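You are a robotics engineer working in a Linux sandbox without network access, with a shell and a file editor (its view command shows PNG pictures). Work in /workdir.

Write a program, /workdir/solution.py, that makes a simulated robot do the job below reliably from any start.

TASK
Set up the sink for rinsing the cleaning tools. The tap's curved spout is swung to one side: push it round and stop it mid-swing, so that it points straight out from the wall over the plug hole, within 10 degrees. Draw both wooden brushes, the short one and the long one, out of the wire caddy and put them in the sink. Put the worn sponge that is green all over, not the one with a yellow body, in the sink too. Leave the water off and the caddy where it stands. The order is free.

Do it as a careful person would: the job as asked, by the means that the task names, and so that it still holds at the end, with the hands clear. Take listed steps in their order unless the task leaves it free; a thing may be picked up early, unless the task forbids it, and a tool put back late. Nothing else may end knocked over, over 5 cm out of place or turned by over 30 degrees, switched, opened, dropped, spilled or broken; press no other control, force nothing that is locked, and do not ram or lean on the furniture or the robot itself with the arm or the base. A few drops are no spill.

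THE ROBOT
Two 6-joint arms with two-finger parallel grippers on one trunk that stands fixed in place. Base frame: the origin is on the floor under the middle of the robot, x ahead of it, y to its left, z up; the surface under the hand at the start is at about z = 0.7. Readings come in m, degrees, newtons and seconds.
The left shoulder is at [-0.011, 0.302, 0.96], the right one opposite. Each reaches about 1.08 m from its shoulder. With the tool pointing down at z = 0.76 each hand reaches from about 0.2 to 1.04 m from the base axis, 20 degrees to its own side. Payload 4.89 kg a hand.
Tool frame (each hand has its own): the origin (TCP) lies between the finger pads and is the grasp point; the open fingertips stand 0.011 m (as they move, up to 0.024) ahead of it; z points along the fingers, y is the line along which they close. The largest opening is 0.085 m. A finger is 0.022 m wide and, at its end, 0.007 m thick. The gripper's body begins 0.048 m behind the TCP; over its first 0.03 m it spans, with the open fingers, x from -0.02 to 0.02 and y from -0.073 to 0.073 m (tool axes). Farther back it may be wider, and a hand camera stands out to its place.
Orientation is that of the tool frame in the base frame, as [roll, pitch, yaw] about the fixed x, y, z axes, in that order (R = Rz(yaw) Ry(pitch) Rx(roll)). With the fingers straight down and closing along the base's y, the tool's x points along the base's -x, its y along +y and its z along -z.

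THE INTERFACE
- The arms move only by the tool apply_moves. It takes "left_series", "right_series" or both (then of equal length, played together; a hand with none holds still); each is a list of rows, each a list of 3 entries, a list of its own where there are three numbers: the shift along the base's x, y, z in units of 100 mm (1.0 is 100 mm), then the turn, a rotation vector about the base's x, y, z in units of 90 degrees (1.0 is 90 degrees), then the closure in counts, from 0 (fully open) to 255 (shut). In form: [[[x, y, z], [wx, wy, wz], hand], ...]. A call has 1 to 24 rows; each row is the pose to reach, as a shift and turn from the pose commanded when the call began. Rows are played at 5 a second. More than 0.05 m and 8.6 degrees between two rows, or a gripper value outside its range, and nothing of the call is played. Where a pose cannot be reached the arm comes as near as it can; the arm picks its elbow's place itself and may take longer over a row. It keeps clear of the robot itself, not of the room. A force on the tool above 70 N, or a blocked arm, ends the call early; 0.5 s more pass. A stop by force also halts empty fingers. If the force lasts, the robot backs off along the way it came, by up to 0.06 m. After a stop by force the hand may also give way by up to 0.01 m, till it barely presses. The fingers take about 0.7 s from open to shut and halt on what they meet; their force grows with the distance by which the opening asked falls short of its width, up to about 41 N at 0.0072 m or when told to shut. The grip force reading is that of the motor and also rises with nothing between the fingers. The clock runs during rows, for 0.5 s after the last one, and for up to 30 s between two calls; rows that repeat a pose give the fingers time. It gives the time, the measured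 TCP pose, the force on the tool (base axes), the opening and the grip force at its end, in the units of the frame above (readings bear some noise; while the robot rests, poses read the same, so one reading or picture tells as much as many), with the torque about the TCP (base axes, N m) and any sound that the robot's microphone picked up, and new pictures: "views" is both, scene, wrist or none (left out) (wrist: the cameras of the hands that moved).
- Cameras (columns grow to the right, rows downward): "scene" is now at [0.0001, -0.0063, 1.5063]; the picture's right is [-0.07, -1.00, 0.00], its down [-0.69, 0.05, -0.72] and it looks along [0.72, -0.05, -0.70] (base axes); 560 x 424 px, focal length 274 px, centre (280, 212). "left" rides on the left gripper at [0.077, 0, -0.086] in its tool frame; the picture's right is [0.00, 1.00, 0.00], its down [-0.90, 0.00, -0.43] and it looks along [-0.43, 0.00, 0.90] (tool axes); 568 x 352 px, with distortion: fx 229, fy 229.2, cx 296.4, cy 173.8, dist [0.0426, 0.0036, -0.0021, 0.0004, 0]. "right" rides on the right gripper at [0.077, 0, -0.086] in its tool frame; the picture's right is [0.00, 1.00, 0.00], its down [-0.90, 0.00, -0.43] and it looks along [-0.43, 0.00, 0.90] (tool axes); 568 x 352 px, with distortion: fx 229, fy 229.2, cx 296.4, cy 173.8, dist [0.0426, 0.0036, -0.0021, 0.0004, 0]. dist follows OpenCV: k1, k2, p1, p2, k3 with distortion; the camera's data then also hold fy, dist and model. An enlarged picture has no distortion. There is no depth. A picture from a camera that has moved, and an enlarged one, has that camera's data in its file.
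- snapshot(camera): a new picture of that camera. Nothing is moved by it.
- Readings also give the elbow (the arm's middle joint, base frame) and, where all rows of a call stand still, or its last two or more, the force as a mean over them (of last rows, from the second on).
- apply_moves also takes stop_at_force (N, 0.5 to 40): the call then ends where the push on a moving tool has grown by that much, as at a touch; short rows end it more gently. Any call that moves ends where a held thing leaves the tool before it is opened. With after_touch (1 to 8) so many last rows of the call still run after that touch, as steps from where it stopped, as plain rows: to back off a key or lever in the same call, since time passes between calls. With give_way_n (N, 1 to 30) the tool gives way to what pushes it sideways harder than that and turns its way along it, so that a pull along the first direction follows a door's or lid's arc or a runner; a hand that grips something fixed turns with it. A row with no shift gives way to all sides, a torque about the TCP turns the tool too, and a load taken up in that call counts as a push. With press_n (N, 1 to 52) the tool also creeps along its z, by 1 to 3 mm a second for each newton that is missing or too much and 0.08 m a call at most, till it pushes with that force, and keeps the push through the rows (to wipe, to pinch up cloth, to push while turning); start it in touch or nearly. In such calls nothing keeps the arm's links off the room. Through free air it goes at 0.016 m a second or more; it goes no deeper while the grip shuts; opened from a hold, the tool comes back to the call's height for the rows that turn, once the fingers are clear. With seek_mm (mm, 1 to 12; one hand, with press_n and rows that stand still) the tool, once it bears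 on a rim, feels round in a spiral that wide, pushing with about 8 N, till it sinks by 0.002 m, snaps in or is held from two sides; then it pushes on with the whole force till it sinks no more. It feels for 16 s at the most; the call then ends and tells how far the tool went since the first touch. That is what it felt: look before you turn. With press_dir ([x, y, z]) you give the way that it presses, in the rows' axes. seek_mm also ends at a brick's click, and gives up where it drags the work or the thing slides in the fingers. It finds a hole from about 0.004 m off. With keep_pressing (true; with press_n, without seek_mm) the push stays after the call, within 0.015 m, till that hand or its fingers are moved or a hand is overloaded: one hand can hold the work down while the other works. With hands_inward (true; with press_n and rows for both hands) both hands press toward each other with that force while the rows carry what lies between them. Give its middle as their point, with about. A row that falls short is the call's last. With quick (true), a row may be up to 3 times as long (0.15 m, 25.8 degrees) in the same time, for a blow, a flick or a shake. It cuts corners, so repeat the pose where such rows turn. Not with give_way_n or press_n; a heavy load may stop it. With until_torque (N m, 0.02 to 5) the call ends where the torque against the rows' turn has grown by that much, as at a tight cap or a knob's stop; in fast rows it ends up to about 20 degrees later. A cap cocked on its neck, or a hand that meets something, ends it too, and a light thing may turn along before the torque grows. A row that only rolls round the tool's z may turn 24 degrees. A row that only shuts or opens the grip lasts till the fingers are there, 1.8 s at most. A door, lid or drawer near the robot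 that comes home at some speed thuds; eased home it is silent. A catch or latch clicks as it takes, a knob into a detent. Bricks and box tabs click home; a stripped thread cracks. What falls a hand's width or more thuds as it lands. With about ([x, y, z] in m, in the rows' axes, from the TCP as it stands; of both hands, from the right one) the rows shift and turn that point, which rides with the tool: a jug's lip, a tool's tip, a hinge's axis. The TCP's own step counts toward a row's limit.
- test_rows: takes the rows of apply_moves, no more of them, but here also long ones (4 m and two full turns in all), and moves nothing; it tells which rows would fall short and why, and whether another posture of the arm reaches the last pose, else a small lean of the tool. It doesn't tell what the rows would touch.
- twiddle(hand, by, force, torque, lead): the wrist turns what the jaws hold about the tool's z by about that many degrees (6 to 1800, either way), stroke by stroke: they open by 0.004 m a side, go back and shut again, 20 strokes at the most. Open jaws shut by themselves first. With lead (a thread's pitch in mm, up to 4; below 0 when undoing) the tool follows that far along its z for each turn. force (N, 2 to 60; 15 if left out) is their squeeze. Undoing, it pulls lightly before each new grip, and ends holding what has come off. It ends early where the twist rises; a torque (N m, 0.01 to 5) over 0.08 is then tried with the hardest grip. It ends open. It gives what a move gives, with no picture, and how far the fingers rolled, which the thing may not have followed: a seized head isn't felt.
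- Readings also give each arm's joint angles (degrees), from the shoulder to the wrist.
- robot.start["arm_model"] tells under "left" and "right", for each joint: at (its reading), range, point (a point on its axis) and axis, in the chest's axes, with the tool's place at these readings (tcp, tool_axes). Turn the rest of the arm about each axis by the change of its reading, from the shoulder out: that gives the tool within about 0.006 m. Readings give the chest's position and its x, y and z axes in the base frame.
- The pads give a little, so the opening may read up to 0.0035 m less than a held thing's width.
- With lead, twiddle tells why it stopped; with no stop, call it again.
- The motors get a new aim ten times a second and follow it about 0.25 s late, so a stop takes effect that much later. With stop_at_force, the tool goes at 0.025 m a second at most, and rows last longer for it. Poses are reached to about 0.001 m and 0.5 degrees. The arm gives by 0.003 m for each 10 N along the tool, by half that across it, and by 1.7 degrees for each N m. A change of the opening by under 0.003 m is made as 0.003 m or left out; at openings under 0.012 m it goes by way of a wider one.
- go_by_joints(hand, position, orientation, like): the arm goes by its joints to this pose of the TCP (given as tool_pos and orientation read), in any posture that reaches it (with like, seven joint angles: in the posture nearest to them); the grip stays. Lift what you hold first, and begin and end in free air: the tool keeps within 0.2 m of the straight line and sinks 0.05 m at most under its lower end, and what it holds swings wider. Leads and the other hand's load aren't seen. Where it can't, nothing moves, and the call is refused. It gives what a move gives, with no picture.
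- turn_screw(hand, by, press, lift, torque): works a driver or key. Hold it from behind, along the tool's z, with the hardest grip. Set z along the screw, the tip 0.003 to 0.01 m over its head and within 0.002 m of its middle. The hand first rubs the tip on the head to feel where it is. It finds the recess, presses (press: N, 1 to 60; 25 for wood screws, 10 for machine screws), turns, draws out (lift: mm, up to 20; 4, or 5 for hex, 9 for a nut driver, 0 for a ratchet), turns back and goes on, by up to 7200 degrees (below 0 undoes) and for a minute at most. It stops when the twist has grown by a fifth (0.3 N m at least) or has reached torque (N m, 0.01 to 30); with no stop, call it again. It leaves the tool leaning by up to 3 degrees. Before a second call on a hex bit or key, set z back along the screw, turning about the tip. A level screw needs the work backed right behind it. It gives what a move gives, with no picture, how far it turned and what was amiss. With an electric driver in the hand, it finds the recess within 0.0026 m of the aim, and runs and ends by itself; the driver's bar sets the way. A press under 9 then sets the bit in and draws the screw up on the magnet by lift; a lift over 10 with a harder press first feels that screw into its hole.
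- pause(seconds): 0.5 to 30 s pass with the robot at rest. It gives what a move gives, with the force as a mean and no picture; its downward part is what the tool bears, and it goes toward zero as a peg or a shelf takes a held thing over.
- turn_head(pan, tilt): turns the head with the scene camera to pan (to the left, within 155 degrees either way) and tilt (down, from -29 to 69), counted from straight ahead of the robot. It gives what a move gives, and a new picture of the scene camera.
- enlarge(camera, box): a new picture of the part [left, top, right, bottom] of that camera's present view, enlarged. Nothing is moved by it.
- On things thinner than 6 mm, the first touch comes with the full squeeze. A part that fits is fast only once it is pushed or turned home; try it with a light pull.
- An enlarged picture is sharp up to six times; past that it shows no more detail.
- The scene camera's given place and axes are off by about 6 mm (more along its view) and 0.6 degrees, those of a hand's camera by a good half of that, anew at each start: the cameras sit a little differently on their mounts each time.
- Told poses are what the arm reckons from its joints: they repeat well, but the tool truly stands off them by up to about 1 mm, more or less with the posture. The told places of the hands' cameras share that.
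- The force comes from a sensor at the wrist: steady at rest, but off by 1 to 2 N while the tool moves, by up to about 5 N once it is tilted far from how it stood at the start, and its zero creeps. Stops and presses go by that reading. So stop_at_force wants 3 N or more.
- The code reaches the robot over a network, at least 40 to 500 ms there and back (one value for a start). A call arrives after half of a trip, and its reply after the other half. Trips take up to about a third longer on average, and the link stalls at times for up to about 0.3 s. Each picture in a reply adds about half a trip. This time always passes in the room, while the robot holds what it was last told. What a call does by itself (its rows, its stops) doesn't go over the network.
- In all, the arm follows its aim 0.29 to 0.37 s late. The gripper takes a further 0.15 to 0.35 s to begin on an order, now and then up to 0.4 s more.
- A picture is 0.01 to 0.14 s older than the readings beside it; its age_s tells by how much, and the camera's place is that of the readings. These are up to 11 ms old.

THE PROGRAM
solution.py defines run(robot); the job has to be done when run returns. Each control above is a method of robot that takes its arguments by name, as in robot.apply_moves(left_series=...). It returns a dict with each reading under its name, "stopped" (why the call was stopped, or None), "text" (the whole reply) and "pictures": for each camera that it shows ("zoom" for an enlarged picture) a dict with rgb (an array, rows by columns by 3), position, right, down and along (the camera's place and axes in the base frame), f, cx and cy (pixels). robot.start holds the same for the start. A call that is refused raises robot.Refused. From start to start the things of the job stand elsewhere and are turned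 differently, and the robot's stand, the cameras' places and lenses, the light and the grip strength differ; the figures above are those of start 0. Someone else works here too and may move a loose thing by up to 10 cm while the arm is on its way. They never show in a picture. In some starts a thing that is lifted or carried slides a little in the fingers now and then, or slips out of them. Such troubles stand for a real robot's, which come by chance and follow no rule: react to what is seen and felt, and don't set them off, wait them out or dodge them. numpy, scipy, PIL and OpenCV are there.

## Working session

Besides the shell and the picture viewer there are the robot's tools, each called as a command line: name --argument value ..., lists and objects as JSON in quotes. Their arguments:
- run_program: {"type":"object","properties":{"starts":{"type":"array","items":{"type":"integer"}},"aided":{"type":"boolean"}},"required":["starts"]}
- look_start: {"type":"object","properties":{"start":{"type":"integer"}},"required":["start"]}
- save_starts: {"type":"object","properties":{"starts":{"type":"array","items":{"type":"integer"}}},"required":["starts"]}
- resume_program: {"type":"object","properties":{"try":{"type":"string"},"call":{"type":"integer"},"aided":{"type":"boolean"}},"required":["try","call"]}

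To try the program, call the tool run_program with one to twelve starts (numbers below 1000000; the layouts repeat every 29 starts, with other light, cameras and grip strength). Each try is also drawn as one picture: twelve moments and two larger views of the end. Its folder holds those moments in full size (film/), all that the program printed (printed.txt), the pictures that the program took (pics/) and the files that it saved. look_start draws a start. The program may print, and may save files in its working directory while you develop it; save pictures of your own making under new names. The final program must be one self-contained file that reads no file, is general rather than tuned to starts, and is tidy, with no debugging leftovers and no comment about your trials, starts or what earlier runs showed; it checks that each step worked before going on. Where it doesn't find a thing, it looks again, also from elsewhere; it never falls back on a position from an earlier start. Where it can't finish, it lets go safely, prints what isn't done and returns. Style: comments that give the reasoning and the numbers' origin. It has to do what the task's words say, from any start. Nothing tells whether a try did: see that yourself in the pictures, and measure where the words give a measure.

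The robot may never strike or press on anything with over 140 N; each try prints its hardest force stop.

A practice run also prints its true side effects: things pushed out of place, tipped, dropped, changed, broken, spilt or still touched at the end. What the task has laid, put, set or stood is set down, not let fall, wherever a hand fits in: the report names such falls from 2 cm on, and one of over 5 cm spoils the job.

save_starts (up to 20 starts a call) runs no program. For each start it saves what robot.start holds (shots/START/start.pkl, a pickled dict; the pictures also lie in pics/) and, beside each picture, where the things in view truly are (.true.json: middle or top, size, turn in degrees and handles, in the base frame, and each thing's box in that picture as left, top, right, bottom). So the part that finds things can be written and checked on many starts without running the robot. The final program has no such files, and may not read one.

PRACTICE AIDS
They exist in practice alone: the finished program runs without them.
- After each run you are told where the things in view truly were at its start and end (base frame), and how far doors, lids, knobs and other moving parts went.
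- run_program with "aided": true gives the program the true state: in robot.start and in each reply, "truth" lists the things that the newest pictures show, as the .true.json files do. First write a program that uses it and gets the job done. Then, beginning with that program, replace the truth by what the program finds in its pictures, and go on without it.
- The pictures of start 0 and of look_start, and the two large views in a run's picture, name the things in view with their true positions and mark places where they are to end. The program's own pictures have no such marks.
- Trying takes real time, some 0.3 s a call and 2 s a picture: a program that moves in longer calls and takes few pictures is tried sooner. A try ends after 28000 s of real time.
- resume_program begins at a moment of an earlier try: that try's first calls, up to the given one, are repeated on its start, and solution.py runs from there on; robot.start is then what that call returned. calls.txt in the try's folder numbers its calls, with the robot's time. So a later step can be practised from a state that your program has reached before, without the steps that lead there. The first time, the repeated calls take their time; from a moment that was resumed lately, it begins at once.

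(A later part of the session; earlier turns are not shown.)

run_program --starts '[592,593,594,595,596,597,598,599,600,601,602,603]' --aided false

```text
start 592: the program ran to its end; ended at 179 s after 96 calls; force stops 0; side effects: none; picture: runs/022_start592/film.png
truly, at the start (base frame, m): tap spout middle [0.708, -0.157, 1.193], turned to 50.0 degrees (shut 0.0, open 55.0); wooden dish brush middle [0.81, -0.26, 1.03], turned 146.0 degrees; sink bowl top [0.513, -0.085, 0.7], turned -90.0 degrees; coconut fibre pot brush middle [0.762, -0.265, 1.004], turned 130.0 degrees; worn stained sponge middle [0.299, 0.414, 0.916]; soap pump middle [0.791, -0.374, 1.051], slid to -0.0 (shut 0.0, open 0.011); pump collar middle [0.798, -0.374, 0.985], turned -91.0 degrees; tap lever middle [0.782, -0.17, 1.033], turned to 0.0 degrees (shut 0.0, open 18.0); clip jaw middle [0.723, -0.334, 0.924], turned to -0.0 degrees (shut -20.0, open 24.0); wire hanging clip middle [0.747, -0.333, 0.935], turned -90.0 degrees
truly, at the end (base frame, m): tap spout middle [0.673, -0.083, 1.193], turned to 0.0 degrees (shut 0.0, open 55.0); wooden dish brush middle [0.465, -0.204, 0.721], turned -180.0 degrees; sink bowl top [0.513, -0.085, 0.7], turned -90.0 degrees; coconut fibre pot brush middle [0.486, -0.302, 0.732], turned 52.0 degrees; worn stained sponge middle [0.476, 0.075, 0.716]; soap pump middle [0.791, -0.374, 1.051], slid to -0.0 (shut 0.0, open 0.011); pump collar middle [0.798, -0.374, 0.985], turned -91.0 degrees; tap lever middle [0.782, -0.17, 1.033], turned to 0.0 degrees (shut 0.0, open 18.0); clip jaw middle [0.722, -0.334, 0.924], turned to -0.0 degrees (shut -20.0, open 24.0); dish cloth middle [0.383, 0.572, 0.912], its own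 corners [[0.352, 0.611, 0.901], [0.326, 0.52, 0.901], [0.456, 0.5, 0.901], [0.478, 0.705, 0.904]], 32% lying open
truly, parts that move: tap spout turns from 0 (shut) to 55 (open) degrees: 50 at the start, 0 to 50 on the way, 0 at the end; soap pump slides from 0 (shut) to 11 (open) mm: -0 at the start, -0 to -0 on the way, -0 at the end; tap lever turns from 0 (shut) to 18 (open) degrees: 0 at the start, 0 to 0 on the way, 0 at the end; clip jaw turns from -20 (shut) to 24 (open) degrees: -0 at the start, -0 to -0 on the way, -0 at the end; tap heat hub turns from 0 (shut) to 70 (open) degrees: -0 at the start, -0 to -0 on the way, -0 at the end; right sink cupboard door turns from 0 (shut) to 108 (open) degrees: 0 at the start, 0 to 0 on the way, 0 at the end; dishwasher program dial turns from 0 (shut) to 240 (open) degrees: 0 at the start, 0 to 0 on the way, 0 at the end; left sink cupboard door turns from 0 (shut) to 108 (open) degrees: 0 at the start, 0 to 0 on the way, 0 at the end

start 593: the program ran to its end; ended at 175 s after 95 calls; force stops 0; side effects: none; picture: runs/022_start593/film.png
truly, at the start (base frame, m): tap spout middle [0.708, -0.207, 1.193], turned to 50.0 degrees (shut 0.0, open 55.0); wooden dish brush middle [0.81, -0.31, 1.03], turned 146.0 degrees; sink bowl top [0.513, -0.135, 0.7], turned -90.0 degrees; coconut fibre pot brush middle [0.762, -0.315, 1.004], turned 130.0 degrees; worn stained sponge middle [0.329, 0.318, 0.916]
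truly, at the end (base frame, m): tap spout middle [0.673, -0.132, 1.193], turned to -0.0 degrees (shut 0.0, open 55.0); wooden dish brush middle [0.465, -0.256, 0.721], turned 179.0 degrees; sink bowl top [0.513, -0.135, 0.7], turned -90.0 degrees; coconut fibre pot brush middle [0.482, -0.354, 0.732], turned 55.0 degrees; worn stained sponge middle [0.475, 0.028, 0.716]; dish cloth middle [0.383, 0.522, 0.912], its own corners [[0.352, 0.561, 0.901], [0.326, 0.47, 0.901], [0.456, 0.45, 0.901], [0.478, 0.655, 0.904]], 32% lying open; soap pump middle [0.791, -0.424, 1.051], slid to -0.0 (shut 0.0, open 0.011); tap lever middle [0.782, -0.22, 1.033], turned to 0.0 degrees (shut 0.0, open 18.0); pump collar middle [0.798, -0.424, 0.985], turned -90.0 degrees; tap heat hub middle [0.77, -0.195, 0.997], turned to -0.0 degrees (shut 0.0, open 70.0); clip jaw middle [0.722, -0.385, 0.923], turned to -0.0 degrees (shut -20.0, open 24.0)
truly, parts that move: tap spout turns from 0 (shut) to 55 (open) degrees: 50 at the start, -0 to 50 on the way, -0 at the end; soap pump slides from 0 (shut) to 11 (open) mm: -0 at the start, -0 to -0 on the way, -0 at the end; tap lever turns from 0 (shut) to 18 (open) degrees: 0 at the start, 0 to 0 on the way, 0 at the end; tap heat hub turns from 0 (shut) to 70 (open) degrees: -0 at the start, -0 to -0 on the way, -0 at the end; clip jaw turns from -20 (shut) to 24 (open) degrees: -0 at the start, -0 to -0 on the way, -0 at the end; right sink cupboard door turns from 0 (shut) to 108 (open) degrees: 0 at the start, 0 to 0 on the way, 0 at the end; dishwasher program dial turns from 0 (shut) to 240 (open) degrees: 0 at the start, 0 to 0 on the way, 0 at the end; left sink cupboard door turns from 0 (shut) to 108 (open) degrees: 0 at the start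, 0 to 0 on the way, 0 at the end

start 594: the program ran to its end; ended at 181 s after 96 calls; force stops 0; side effects: none; picture: runs/022_start594/film.png
truly, at the start (base frame, m): tap spout middle [0.708, -0.207, 1.193], turned to 50.0 degrees (shut 0.0, open 55.0); wooden dish brush middle [0.81, -0.31, 1.03], turned 146.0 degrees; sink bowl top [0.513, -0.135, 0.7], turned -90.0 degrees; coconut fibre pot brush middle [0.762, -0.315, 1.004], turned 130.0 degrees; worn stained sponge middle [0.297, 0.357, 0.916]
truly, at the end (base frame, m): tap spout middle [0.673, -0.133, 1.193], turned to 0.5 degrees (shut 0.0, open 55.0); wooden dish brush middle [0.466, -0.261, 0.721], turned 179.0 degrees; sink bowl top [0.513, -0.135, 0.7], turned -90.0 degrees; coconut fibre pot brush middle [0.485, -0.357, 0.732], turned 55.0 degrees; worn stained sponge middle [0.47, 0.018, 0.716]; soap pump middle [0.791, -0.424, 1.051], slid to -0.0 (shut 0.0, open 0.011); dish cloth middle [0.383, 0.522, 0.912], its own corners [[0.352, 0.561, 0.901], [0.326, 0.47, 0.901], [0.456, 0.45, 0.901], [0.478, 0.655, 0.904]], 32% lying open; tap lever middle [0.782, -0.22, 1.033], turned to 0.0 degrees (shut 0.0, open 18.0); pump collar middle [0.798, -0.424, 0.985], turned -91.0 degrees; tap heat hub middle [0.77, -0.195, 0.997], turned to -0.0 degrees (shut 0.0, open 70.0); clip jaw middle [0.722, -0.384, 0.924], turned to -0.0 degrees (shut -20.0, open 24.0)
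truly, parts that move: tap spout turns from 0 (shut) to 55 (open) degrees: 50 at the start, 0.5 to 50 on the way, 0.5 at the end; soap pump slides from 0 (shut) to 11 (open) mm: -0 at the start, -0 to -0 on the way, -0 at the end; tap lever turns from 0 (shut) to 18 (open) degrees: 0 at the start, 0 to 0 on the way, 0 at the end; tap heat hub turns from 0 (shut) to 70 (open) degrees: -0 at the start, -0 to -0 on the way, -0 at the end; clip jaw turns from -20 (shut) to 24 (open) degrees: -0 at the start, -0 to -0 on the way, -0 at the end; right sink cupboard door turns from 0 (shut) to 108 (open) degrees: 0 at the start, 0 to 0 on the way, 0 at the end; dishwasher program dial turns from 0 (shut) to 240 (open) degrees: 0 at the start, 0 to 0 on the way, 0 at the end; left sink cupboard door turns from 0 (shut) to 108 (open) degrees: 0 at the start, 0 to 0 on the way, 0 at the end

start 595: the program ran to its end; ended at 173 s after 95 calls; force stops 0; side effects: none; picture: runs/022_start595/film.png
truly, at the start (base frame, m): tap spout middle [0.708, -0.157, 1.193], turned to 50.0 degrees (shut 0.0, open 55.0); wooden dish brush middle [0.81, -0.26, 1.03], turned 146.0 degrees; sink bowl top [0.513, -0.085, 0.7], turned -90.0 degrees; coconut fibre pot brush middle [0.762, -0.265, 1.004], turned 130.0 degrees; worn stained sponge middle [0.467, 0.403, 0.916]
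truly, at the end (base frame, m): tap spout middle [0.673, -0.084, 1.193], turned to 0.7 degrees (shut 0.0, open 55.0); wooden dish brush middle [0.459, -0.181, 0.718], turned 95.0 degrees; sink bowl top [0.513, -0.085, 0.7], turned -90.0 degrees; coconut fibre pot brush middle [0.486, -0.306, 0.732], turned 55.0 degrees; worn stained sponge middle [0.479, 0.072, 0.716]; soap pump middle [0.791, -0.374, 1.051], slid to -0.0 (shut 0.0, open 0.011); pump collar middle [0.798, -0.374, 0.985], turned -91.0 degrees; tap lever middle [0.782, -0.17, 1.033], turned to 0.0 degrees (shut 0.0, open 18.0); clip jaw middle [0.722, -0.335, 0.924], turned to -0.0 degrees (shut -20.0, open 24.0); dish cloth middle [0.383, 0.572, 0.912], its own corners [[0.352, 0.611, 0.901], [0.326, 0.52, 0.901], [0.456, 0.5, 0.901], [0.478, 0.705, 0.904]], 32% lying open
truly, parts that move: tap spout turns from 0 (shut) to 55 (open) degrees: 50 at the start, 0.7 to 50 on the way, 0.7 at the end; soap pump slides from 0 (shut) to 11 (open) mm: -0 at the start, -0 to -0 on the way, -0 at the end; tap lever turns from 0 (shut) to 18 (open) degrees: 0 at the start, 0 to 0 on the way, 0 at the end; tap heat hub turns from 0 (shut) to 70 (open) degrees: -0 at the start, -0 to -0 on the way, -0 at the end; clip jaw turns from -20 (shut) to 24 (open) degrees: -0 at the start, -0 to -0 on the way, -0 at the end; right sink cupboard door turns from 0 (shut) to 108 (open) degrees: 0 at the start, 0 to 0 on the way, 0 at the end; dishwasher wall switch turns from -10 (shut) to 10 (open) degrees: 10 at the start, 10 to 10 on the way, 10 at the end; left sink cupboard door turns from 0 (shut) to 108 (open) degrees: 0 at the start, 0 to 0 on the way, 0 at the end

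start 596: the program ran to its end; ended at 199 s after 96 calls; force stops 0; side effects: none; picture: runs/022_start596/film.png
truly, at the start (base frame, m): tap spout middle [0.708, -0.207, 1.193], turned to 50.0 degrees (shut 0.0, open 55.0); wooden dish brush middle [0.81, -0.31, 1.03], turned 146.0 degrees; sink bowl top [0.513, -0.135, 0.7], turned -90.0 degrees; coconut fibre pot brush middle [0.762, -0.315, 1.004], turned 130.0 degrees; worn stained sponge middle [0.62, 0.328, 0.916]
truly, at the end (base frame, m): tap spout middle [0.673, -0.132, 1.193], turned to -0.3 degrees (shut 0.0, open 55.0); wooden dish brush middle [0.468, -0.255, 0.721], turned 178.0 degrees; sink bowl top [0.513, -0.135, 0.7], turned -90.0 degrees; coconut fibre pot brush middle [0.486, -0.351, 0.732], turned 50.0 degrees; worn stained sponge middle [0.479, 0.032, 0.716]; dish cloth middle [0.383, 0.522, 0.912], its own corners [[0.352, 0.561, 0.901], [0.326, 0.47, 0.901], [0.456, 0.45, 0.901], [0.478, 0.655, 0.904]], 32% lying open; soap pump middle [0.791, -0.424, 1.051], slid to -0.0 (shut 0.0, open 0.011); tap lever middle [0.782, -0.22, 1.033], turned to 0.0 degrees (shut 0.0, open 18.0); pump collar middle [0.798, -0.424, 0.985], turned -91.0 degrees; tap heat hub middle [0.77, -0.195, 0.997], turned to -0.0 degrees (shut 0.0, open 70.0); clip jaw middle [0.722, -0.384, 0.924], turned to -0.0 degrees (shut -20.0, open 24.0)
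truly, parts that move: tap spout turns from 0 (shut) to 55 (open) degrees: 50 at the start, -0.3 to 50 on the way, -0.3 at the end; soap pump slides from 0 (shut) to 11 (open) mm: -0 at the start, -0 to -0 on the way, -0 at the end; tap lever turns from 0 (shut) to 18 (open) degrees: 0 at the start, 0 to 0 on the way, 0 at the end; tap heat hub turns from 0 (shut) to 70 (open) degrees: -0 at the start, -0 to -0 on the way, -0 at the end; clip jaw turns from -20 (shut) to 24 (open) degrees: -0 at the start, -0 to -0 on the way, -0 at the end; right sink cupboard door turns from 0 (shut) to 108 (open) degrees: 0 at the start, 0 to 0 on the way, 0 at the end; dishwasher wall switch turns from -10 (shut) to 10 (open) degrees: 10 at the start, 10 to 10 on the way, 10 at the end; left sink cupboard door turns from 0 (shut) to 108 (open) degrees: 0 at the start, 0 to 0 on the way, 0 at the end

start 597: the program ran to its end; ended at 175 s after 96 calls; force stops 0; side effects: none; picture: runs/022_start597/film.png
truly, at the start (base frame, m): tap spout middle [0.708, -0.157, 1.193], turned to 50.0 degrees (shut 0.0, open 55.0); wooden dish brush middle [0.81, -0.26, 1.03], turned 146.0 degrees; sink bowl top [0.513, -0.085, 0.7], turned -90.0 degrees; coconut fibre pot brush middle [0.762, -0.265, 1.004], turned 130.0 degrees; worn stained sponge middle [0.419, 0.367, 0.916]; soap pump middle [0.791, -0.374, 1.051], slid to -0.0 (shut 0.0, open 0.011); tap lever middle [0.782, -0.17, 1.033], turned to 0.0 degrees (shut 0.0, open 18.0); pump collar middle [0.798, -0.374, 0.985], turned -91.0 degrees; clip jaw middle [0.723, -0.334, 0.924], turned to -0.0 degrees (shut -20.0, open 24.0); tap heat hub middle [0.77, -0.145, 0.997], turned to -0.0 degrees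 (shut 0.0, open 70.0); wire hanging clip middle [0.747, -0.333, 0.935], turned -90.0 degrees; soap dispenser middle [0.798, -0.374, 0.98], turned -91.0 degrees
truly, at the end (base frame, m): tap spout middle [0.673, -0.082, 1.193], turned to -0.4 degrees (shut 0.0, open 55.0); wooden dish brush middle [0.463, -0.203, 0.721], turned 179.0 degrees; sink bowl top [0.513, -0.085, 0.7], turned -90.0 degrees; coconut fibre pot brush middle [0.484, -0.302, 0.732], turned 55.0 degrees; worn stained sponge middle [0.477, 0.082, 0.716]; soap pump middle [0.791, -0.373, 1.051], slid to -0.0 (shut 0.0, open 0.011); pump collar middle [0.798, -0.374, 0.985], turned -90.0 degrees; tap lever middle [0.782, -0.17, 1.033], turned to 0.0 degrees (shut 0.0, open 18.0); clip jaw middle [0.722, -0.334, 0.923], turned to -0.0 degrees (shut -20.0, open 24.0); dish cloth middle [0.383, 0.572, 0.912], its own corners [[0.352, 0.611, 0.901], [0.326, 0.52, 0.901], [0.456, 0.5, 0.901], [0.478, 0.705, 0.904]], 32% lying open
truly, parts that move: tap spout turns from 0 (shut) to 55 (open) degrees: 50 at the start, -0.4 to 50 on the way, -0.4 at the end; soap pump slides from 0 (shut) to 11 (open) mm: -0 at the start, -0 to -0 on the way, -0 at the end; tap lever turns from 0 (shut) to 18 (open) degrees: 0 at the start, 0 to 0 on the way, 0 at the end; clip jaw turns from -20 (shut) to 24 (open) degrees: -0 at the start, -0 to -0 on the way, -0 at the end; tap heat hub turns from 0 (shut) to 70 (open) degrees: -0 at the start, -0 to -0 on the way, -0 at the end; right sink cupboard door turns from 0 (shut) to 108 (open) degrees: 0 at the start, 0 to 0 on the way, 0 at the end; left sink cupboard door turns from 0 (shut) to 108 (open) degrees: 0 at the start, 0 to 0 on the way, 0 at the end

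start 598: the program ran to its end; ended at 203 s after 95 calls; force stops 0; side effects: none; picture: runs/022_start598/film.png
truly, at the start (base frame, m): tap spout middle [0.708, -0.207, 1.193], turned to 50.0 degrees (shut 0.0, open 55.0); wooden dish brush middle [0.81, -0.31, 1.03], turned 146.0 degrees; sink bowl top [0.513, -0.135, 0.7], turned -90.0 degrees; coconut fibre pot brush middle [0.762, -0.315, 1.004], turned 130.0 degrees; worn stained sponge middle [0.481, 0.338, 0.916]; soap pump middle [0.791, -0.424, 1.051], slid to -0.0 (shut 0.0, open 0.011); tap lever middle [0.782, -0.22, 1.033], turned to 0.0 degrees (shut 0.0, open 18.0); pump collar middle [0.798, -0.424, 0.985], turned -91.0 degrees; tap heat hub middle [0.77, -0.195, 0.997], turned to -0.0 degrees (shut 0.0, open 70.0); clip jaw middle [0.723, -0.384, 0.924], turned to -0.0 degrees (shut -20.0, open 24.0); wire hanging clip middle [0.747, -0.383, 0.935], turned -90.0 degrees
truly, at the end (base frame, m): tap spout middle [0.673, -0.133, 1.193], turned to 0.4 degrees (shut 0.0, open 55.0); wooden dish brush middle [0.471, -0.262, 0.721], turned 179.0 degrees; sink bowl top [0.513, -0.135, 0.7], turned -90.0 degrees; coconut fibre pot brush middle [0.488, -0.358, 0.732], turned 56.0 degrees; worn stained sponge middle [0.475, 0.026, 0.716]; dish cloth middle [0.383, 0.522, 0.912], its own corners [[0.352, 0.561, 0.901], [0.326, 0.47, 0.901], [0.456, 0.45, 0.901], [0.478, 0.655, 0.904]], 32% lying open; soap pump middle [0.791, -0.424, 1.051], slid to -0.0 (shut 0.0, open 0.011); tap lever middle [0.782, -0.22, 1.033], turned to 0.0 degrees (shut 0.0, open 18.0); pump collar middle [0.798, -0.424, 0.985], turned -91.0 degrees; tap heat hub middle [0.77, -0.195, 0.997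], turned to -0.0 degrees (shut 0.0, open 70.0); clip jaw middle [0.722, -0.384, 0.924], turned to -0.0 degrees (shut -20.0, open 24.0)
truly, parts that move: tap spout turns from 0 (shut) to 55 (open) degrees: 50 at the start, 0.4 to 50 on the way, 0.4 at the end; soap pump slides from 0 (shut) to 11 (open) mm: -0 at the start, -0 to -0 on the way, -0 at the end; tap lever turns from 0 (shut) to 18 (open) degrees: 0 at the start, 0 to 0 on the way, 0 at the end; tap heat hub turns from 0 (shut) to 70 (open) degrees: -0 at the start, -0 to -0 on the way, -0 at the end; clip jaw turns from -20 (shut) to 24 (open) degrees: -0 at the start, -0 to -0 on the way, -0 at the end; right sink cupboard door turns from 0 (shut) to 108 (open) degrees: 0 at the start, 0 to 0 on the way, 0 at the end; dishwasher wall switch turns from -10 (shut) to 10 (open) degrees: 10 at the start, 10 to 10 on the way, 10 at the end; left sink cupboard door turns from 0 (shut) to 108 (open) degrees: 0 at the start, 0 to 0 on the way, 0 at the end

start 599: the program ran to its end; ended at 197 s after 95 calls; force stops 0; side effects: none; picture: runs/022_start599/film.png
truly, at the start (base frame, m): tap spout middle [0.708, -0.157, 1.193], turned to 50.0 degrees (shut 0.0, open 55.0); wooden dish brush middle [0.81, -0.26, 1.03], turned 146.0 degrees; sink bowl top [0.513, -0.085, 0.7], turned -90.0 degrees; coconut fibre pot brush middle [0.762, -0.265, 1.004], turned 130.0 degrees; worn stained sponge middle [0.601, 0.385, 0.916]
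truly, at the end (base frame, m): tap spout middle [0.673, -0.082, 1.193], turned to -0.3 degrees (shut 0.0, open 55.0); wooden dish brush middle [0.467, -0.203, 0.721], turned 178.0 degrees; sink bowl top [0.513, -0.085, 0.7], turned -90.0 degrees; coconut fibre pot brush middle [0.481, -0.296, 0.732], turned 52.0 degrees; worn stained sponge middle [0.48, 0.078, 0.716]; soap pump middle [0.789, -0.373, 1.051], slid to -0.0 (shut 0.0, open 0.011); pump collar middle [0.796, -0.373, 0.985], turned -89.0 degrees; tap lever middle [0.782, -0.17, 1.033], turned to 0.0 degrees (shut 0.0, open 18.0); dish cloth middle [0.383, 0.572, 0.912], its own corners [[0.352, 0.611, 0.901], [0.326, 0.52, 0.901], [0.456, 0.5, 0.901], [0.478, 0.705, 0.904]], 32% lying open
truly, parts that move: tap spout turns from 0 (shut) to 55 (open) degrees: 50 at the start, -0.3 to 50 on the way, -0.3 at the end; soap pump slides from 0 (shut) to 11 (open) mm: -0 at the start, -0 to -0 on the way, -0 at the end; tap lever turns from 0 (shut) to 18 (open) degrees: 0 at the start, 0 to 0 on the way, 0 at the end; tap heat hub turns from 0 (shut) to 70 (open) degrees: -0 at the start, -0 to -0 on the way, -0 at the end; clip jaw turns from -20 (shut) to 24 (open) degrees: -0 at the start, -0 to -0 on the way, -0 at the end; right sink cupboard door turns from 0 (shut) to 108 (open) degrees: 0 at the start, 0 to 0 on the way, 0 at the end; dishwasher wall switch turns from -10 (shut) to 10 (open) degrees: 10 at the start, 10 to 10 on the way, 10 at the end; left sink cupboard door turns from 0 (shut) to 108 (open) degrees: 0 at the start, 0 to 0 on the way, 0 at the end

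start 600: the program ran to its end; ended at 176 s after 96 calls; force stops 0; side effects: none; picture: runs/022_start600/film.png
truly, at the start (base frame, m): tap spout middle [0.708, -0.207, 1.193], turned to 50.0 degrees (shut 0.0, open 55.0); wooden dish brush middle [0.81, -0.31, 1.03], turned 146.0 degrees; sink bowl top [0.513, -0.135, 0.7], turned -90.0 degrees; coconut fibre pot brush middle [0.762, -0.315, 1.004], turned 130.0 degrees; worn stained sponge middle [0.294, 0.324, 0.916]
truly, at the end (base frame, m): tap spout middle [0.673, -0.132, 1.193], turned to -0.1 degrees (shut 0.0, open 55.0); wooden dish brush middle [0.464, -0.256, 0.721], turned 179.0 degrees; sink bowl top [0.513, -0.135, 0.7], turned -90.0 degrees; coconut fibre pot brush middle [0.484, -0.348, 0.732], turned 51.0 degrees; worn stained sponge middle [0.475, 0.027, 0.716]; dish cloth middle [0.383, 0.522, 0.912], its own corners [[0.352, 0.561, 0.901], [0.326, 0.47, 0.901], [0.456, 0.45, 0.901], [0.478, 0.655, 0.904]], 32% lying open; soap pump middle [0.79, -0.424, 1.051], slid to -0.0 (shut 0.0, open 0.011); tap lever middle [0.782, -0.22, 1.033], turned to 0.0 degrees (shut 0.0, open 18.0); pump collar middle [0.797, -0.424, 0.985], turned -89.0 degrees; tap heat hub middle [0.77, -0.195, 0.997], turned to -0.0 degrees (shut 0.0, open 70.0)
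truly, parts that move: tap spout turns from 0 (shut) to 55 (open) degrees: 50 at the start, -0.1 to 50 on the way, -0.1 at the end; soap pump slides from 0 (shut) to 11 (open) mm: -0 at the start, -0 to -0 on the way, -0 at the end; tap lever turns from 0 (shut) to 18 (open) degrees: 0 at the start, 0 to 0 on the way, 0 at the end; tap heat hub turns from 0 (shut) to 70 (open) degrees: -0 at the start, -0 to -0 on the way, -0 at the end; clip jaw turns from -20 (shut) to 24 (open) degrees: -0 at the start, -0 to -0 on the way, -0 at the end; right sink cupboard door turns from 0 (shut) to 108 (open) degrees: 0 at the start, 0 to 0 on the way, 0 at the end; left sink cupboard door turns from 0 (shut) to 108 (open) degrees: 0 at the start, 0 to 0 on the way, 0 at the end

start 601: the program ran to its end; ended at 210 s after 96 calls; force stops 0; side effects: none; picture: runs/022_start601/film.png
truly, at the start (base frame, m): tap spout middle [0.758, -0.157, 1.193], turned to 50.0 degrees (shut 0.0, open 55.0); wooden dish brush middle [0.86, -0.26, 1.03], turned 146.0 degrees; sink bowl top [0.563, -0.085, 0.7], turned -90.0 degrees; coconut fibre pot brush middle [0.812, -0.265, 1.004], turned 130.0 degrees; worn stained sponge middle [0.455, 0.395, 0.916]; soap pump middle [0.841, -0.374, 1.051], slid to -0.0 (shut 0.0, open 0.011); tap lever middle [0.832, -0.17, 1.033], turned to 0.0 degrees (shut 0.0, open 18.0); clip jaw middle [0.773, -0.334, 0.924], turned to -0.0 degrees (shut -20.0, open 24.0); pump collar middle [0.848, -0.374, 0.985], turned -91.0 degrees; tap heat hub middle [0.82, -0.145, 0.997], turned to -0.0 degrees (shut 0.0, open 70.0); wire hanging clip middle [0.797, -0.333, 0.935], turned -90.0 degrees
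truly, at the end (base frame, m): tap spout middle [0.723, -0.081, 1.193], turned to -0.8 degrees (shut 0.0, open 55.0); wooden dish brush middle [0.515, -0.206, 0.721], turned 179.0 degrees; sink bowl top [0.563, -0.085, 0.7], turned -90.0 degrees; coconut fibre pot brush middle [0.533, -0.299, 0.732], turned 53.0 degrees; worn stained sponge middle [0.522, 0.075, 0.716]; dish cloth middle [0.433, 0.572, 0.912], its own corners [[0.402, 0.611, 0.901], [0.376, 0.52, 0.901], [0.506, 0.5, 0.901], [0.528, 0.705, 0.904]], 32% lying open
truly, parts that move: tap spout turns from 0 (shut) to 55 (open) degrees: 50 at the start, -0.8 to 50 on the way, -0.8 at the end; soap pump slides from 0 (shut) to 11 (open) mm: -0 at the start, -0 to -0 on the way, -0 at the end; tap lever turns from 0 (shut) to 18 (open) degrees: 0 at the start, 0 to 0 on the way, 0 at the end; clip jaw turns from -20 (shut) to 24 (open) degrees: -0 at the start, -0 to -0 on the way, -0 at the end; tap heat hub turns from 0 (shut) to 70 (open) degrees: -0 at the start, -0 to -0 on the way, -0 at the end; right sink cupboard door turns from 0 (shut) to 108 (open) degrees: 0 at the start, 0 to 0 on the way, 0 at the end; dishwasher program dial turns from 0 (shut) to 240 (open) degrees: 0 at the start, 0 to 0 on the way, 0 at the end; left sink cupboard door turns from 0 (shut) to 108 (open) degrees: 0 at the start, 0 to 0 on the way, 0 at the end

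start 602: the program ran to its end; ended at 174 s after 96 calls; force stops 0; side effects: none; picture: runs/022_start602/film.png
truly, at the start (base frame, m): tap spout middle [0.708, -0.207, 1.193], turned to 50.0 degrees (shut 0.0, open 55.0); wooden dish brush middle [0.81, -0.31, 1.03], turned 146.0 degrees; sink bowl top [0.513, -0.135, 0.7], turned -90.0 degrees; coconut fibre pot brush middle [0.762, -0.315, 1.004], turned 130.0 degrees; worn stained sponge middle [0.632, 0.319, 0.916]
truly, at the end (base frame, m): tap spout middle [0.673, -0.134, 1.193], turned to 0.8 degrees (shut 0.0, open 55.0); wooden dish brush middle [0.469, -0.264, 0.721], turned 178.0 degrees; sink bowl top [0.513, -0.135, 0.7], turned -90.0 degrees; coconut fibre pot brush middle [0.488, -0.358, 0.732], turned 54.0 degrees; worn stained sponge middle [0.474, 0.027, 0.716]; dish cloth middle [0.383, 0.522, 0.912], its own corners [[0.352, 0.561, 0.901], [0.326, 0.47, 0.901], [0.456, 0.45, 0.901], [0.478, 0.655, 0.904]], 32% lying open; soap pump middle [0.791, -0.424, 1.051], slid to -0.0 (shut 0.0, open 0.011); tap lever middle [0.782, -0.22, 1.033], turned to 0.0 degrees (shut 0.0, open 18.0); pump collar middle [0.798, -0.424, 0.985], turned -91.0 degrees; tap heat hub middle [0.77, -0.195, 0.997], turned to -0.0 degrees (shut 0.0, open 70.0); clip jaw middle [0.723, -0.384, 0.924], turned to -0.0 degrees (shut -20.0, open 24.0)
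truly, parts that move: tap spout turns from 0 (shut) to 55 (open) degrees: 50 at the start, 0.8 to 50 on the way, 0.8 at the end; soap pump slides from 0 (shut) to 11 (open) mm: -0 at the start, -0 to -0 on the way, -0 at the end; tap lever turns from 0 (shut) to 18 (open) degrees: 0 at the start, 0 to 0 on the way, 0 at the end; tap heat hub turns from 0 (shut) to 70 (open) degrees: -0 at the start, -0 to -0 on the way, -0 at the end; clip jaw turns from -20 (shut) to 24 (open) degrees: -0 at the start, -0 to -0 on the way, -0 at the end; right sink cupboard door turns from 0 (shut) to 108 (open) degrees: 0 at the start, 0 to 0 on the way, 0 at the end; dishwasher wall switch turns from -10 (shut) to 10 (open) degrees: 10 at the start, 10 to 10 on the way, 10 at the end; left sink cupboard door turns from 0 (shut) to 108 (open) degrees: 0 at the start, 0 to 0 on the way, 0 at the end

start 603: the program ran to its end; ended at 201 s after 96 calls; force stops 0; side effects: none; picture: runs/022_start603/film.png
truly, at the start (base frame, m): tap spout middle [0.758, -0.157, 1.193], turned to 50.0 degrees (shut 0.0, open 55.0); wooden dish brush middle [0.86, -0.26, 1.03], turned 146.0 degrees; sink bowl top [0.563, -0.085, 0.7], turned -90.0 degrees; coconut fibre pot brush middle [0.812, -0.265, 1.004], turned 130.0 degrees; worn stained sponge middle [0.754, 0.363, 0.917]
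truly, at the end (base frame, m): tap spout middle [0.723, -0.082, 1.193], turned to 0.0 degrees (shut 0.0, open 55.0); wooden dish brush middle [0.517, -0.208, 0.721], turned 179.0 degrees; sink bowl top [0.563, -0.085, 0.7], turned -90.0 degrees; coconut fibre pot brush middle [0.539, -0.304, 0.732], turned 54.0 degrees; worn stained sponge middle [0.527, 0.08, 0.716]; dish cloth middle [0.433, 0.572, 0.912], its own corners [[0.402, 0.611, 0.901], [0.376, 0.52, 0.901], [0.506, 0.5, 0.901], [0.528, 0.705, 0.904]], 32% lying open
truly, parts that move: tap spout turns from 0 (shut) to 55 (open) degrees: 50 at the start, 0 to 50 on the way, 0 at the end; soap pump slides from 0 (shut) to 11 (open) mm: -0 at the start, -0 to -0 on the way, -0 at the end; tap lever turns from 0 (shut) to 18 (open) degrees: 0 at the start, 0 to 0 on the way, 0 at the end; tap heat hub turns from 0 (shut) to 70 (open) degrees: -0 at the start, -0 to -0 on the way, -0 at the end; clip jaw turns from -20 (shut) to 24 (open) degrees: -0 at the start, -0 to -0 on the way, -0 at the end; right sink cupboard door turns from 0 (shut) to 108 (open) degrees: 0 at the start, 0 to 0 on the way, 0 at the end; dishwasher wall switch turns from -10 (shut) to 10 (open) degrees: 10 at the start, 10 to 10 on the way, 10 at the end; left sink cupboard door turns from 0 (shut) to 108 (open) degrees: 0 at the start, 0 to 0 on the way, 0 at the end
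```

View /workdir/runs/022_start595/film.png

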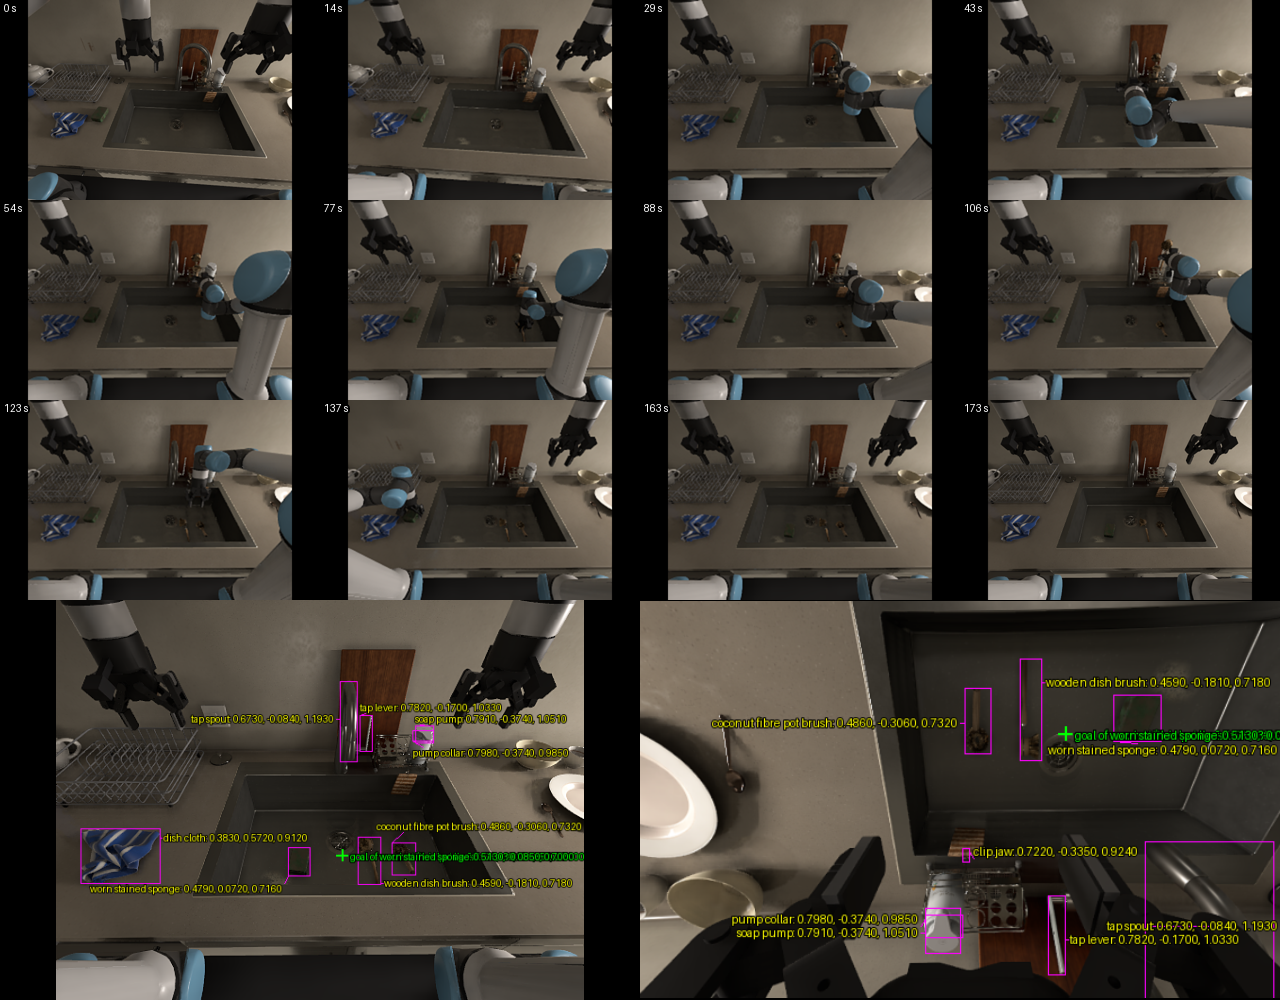

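```bash
cd /workdir && ls runs/022_start595/pics | grep png | tr '\n' ' '; sed -n 54,68p runs/022_start595/calls.txt | tr '\n' ';'; echo; sed -n 54,68p runs/022_start597/calls.txt | tr '\n' ';'
```

```text
000_left.png 000_right.png 000_scene.png 003_left.png 008_right.png 011_scene.png 015_right.png 017_right.png 026_right.png 029_right.png 034_right.png 035_zoom.png 037_right.png 038_zoom.png 042_right.png 057_right.png 062_right.png 063_zoom.png 065_right.png 066_zoom.png 070_right.png 085_right.png 088_scene.png 090_left.png 092_left.png 095_left.png 105_left.png 109_left.png 114_right.png 116_right.png 54 93.8 s apply_moves;55 95.2 s apply_moves;56 95.3 s snapshot;57 98.5 s apply_moves;58 100.6 s apply_moves;59 104.5 s apply_moves;60 106.2 s apply_moves;61 110.7 s apply_moves;62 115.2 s apply_moves;63 118.1 s apply_moves;64 120.2 s apply_moves;65 122.5 s apply_moves;66 123.6 s apply_moves;67 123.7 s snapshot;68 126.2 s apply_moves;
54 93.9 s apply_moves;55 95.4 s apply_moves;56 95.5 s snapshot;57 98.6 s apply_moves;58 100.7 s apply_moves;59 104.6 s apply_moves;60 106.4 s apply_moves;61 110.9 s apply_moves;62 115.5 s apply_moves;63 118.0 s apply_moves;64 120.0 s apply_moves;65 122.3 s apply_moves;66 123.4 s apply_moves;67 123.5 s snapshot;68 126.2 s apply_moves;
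```

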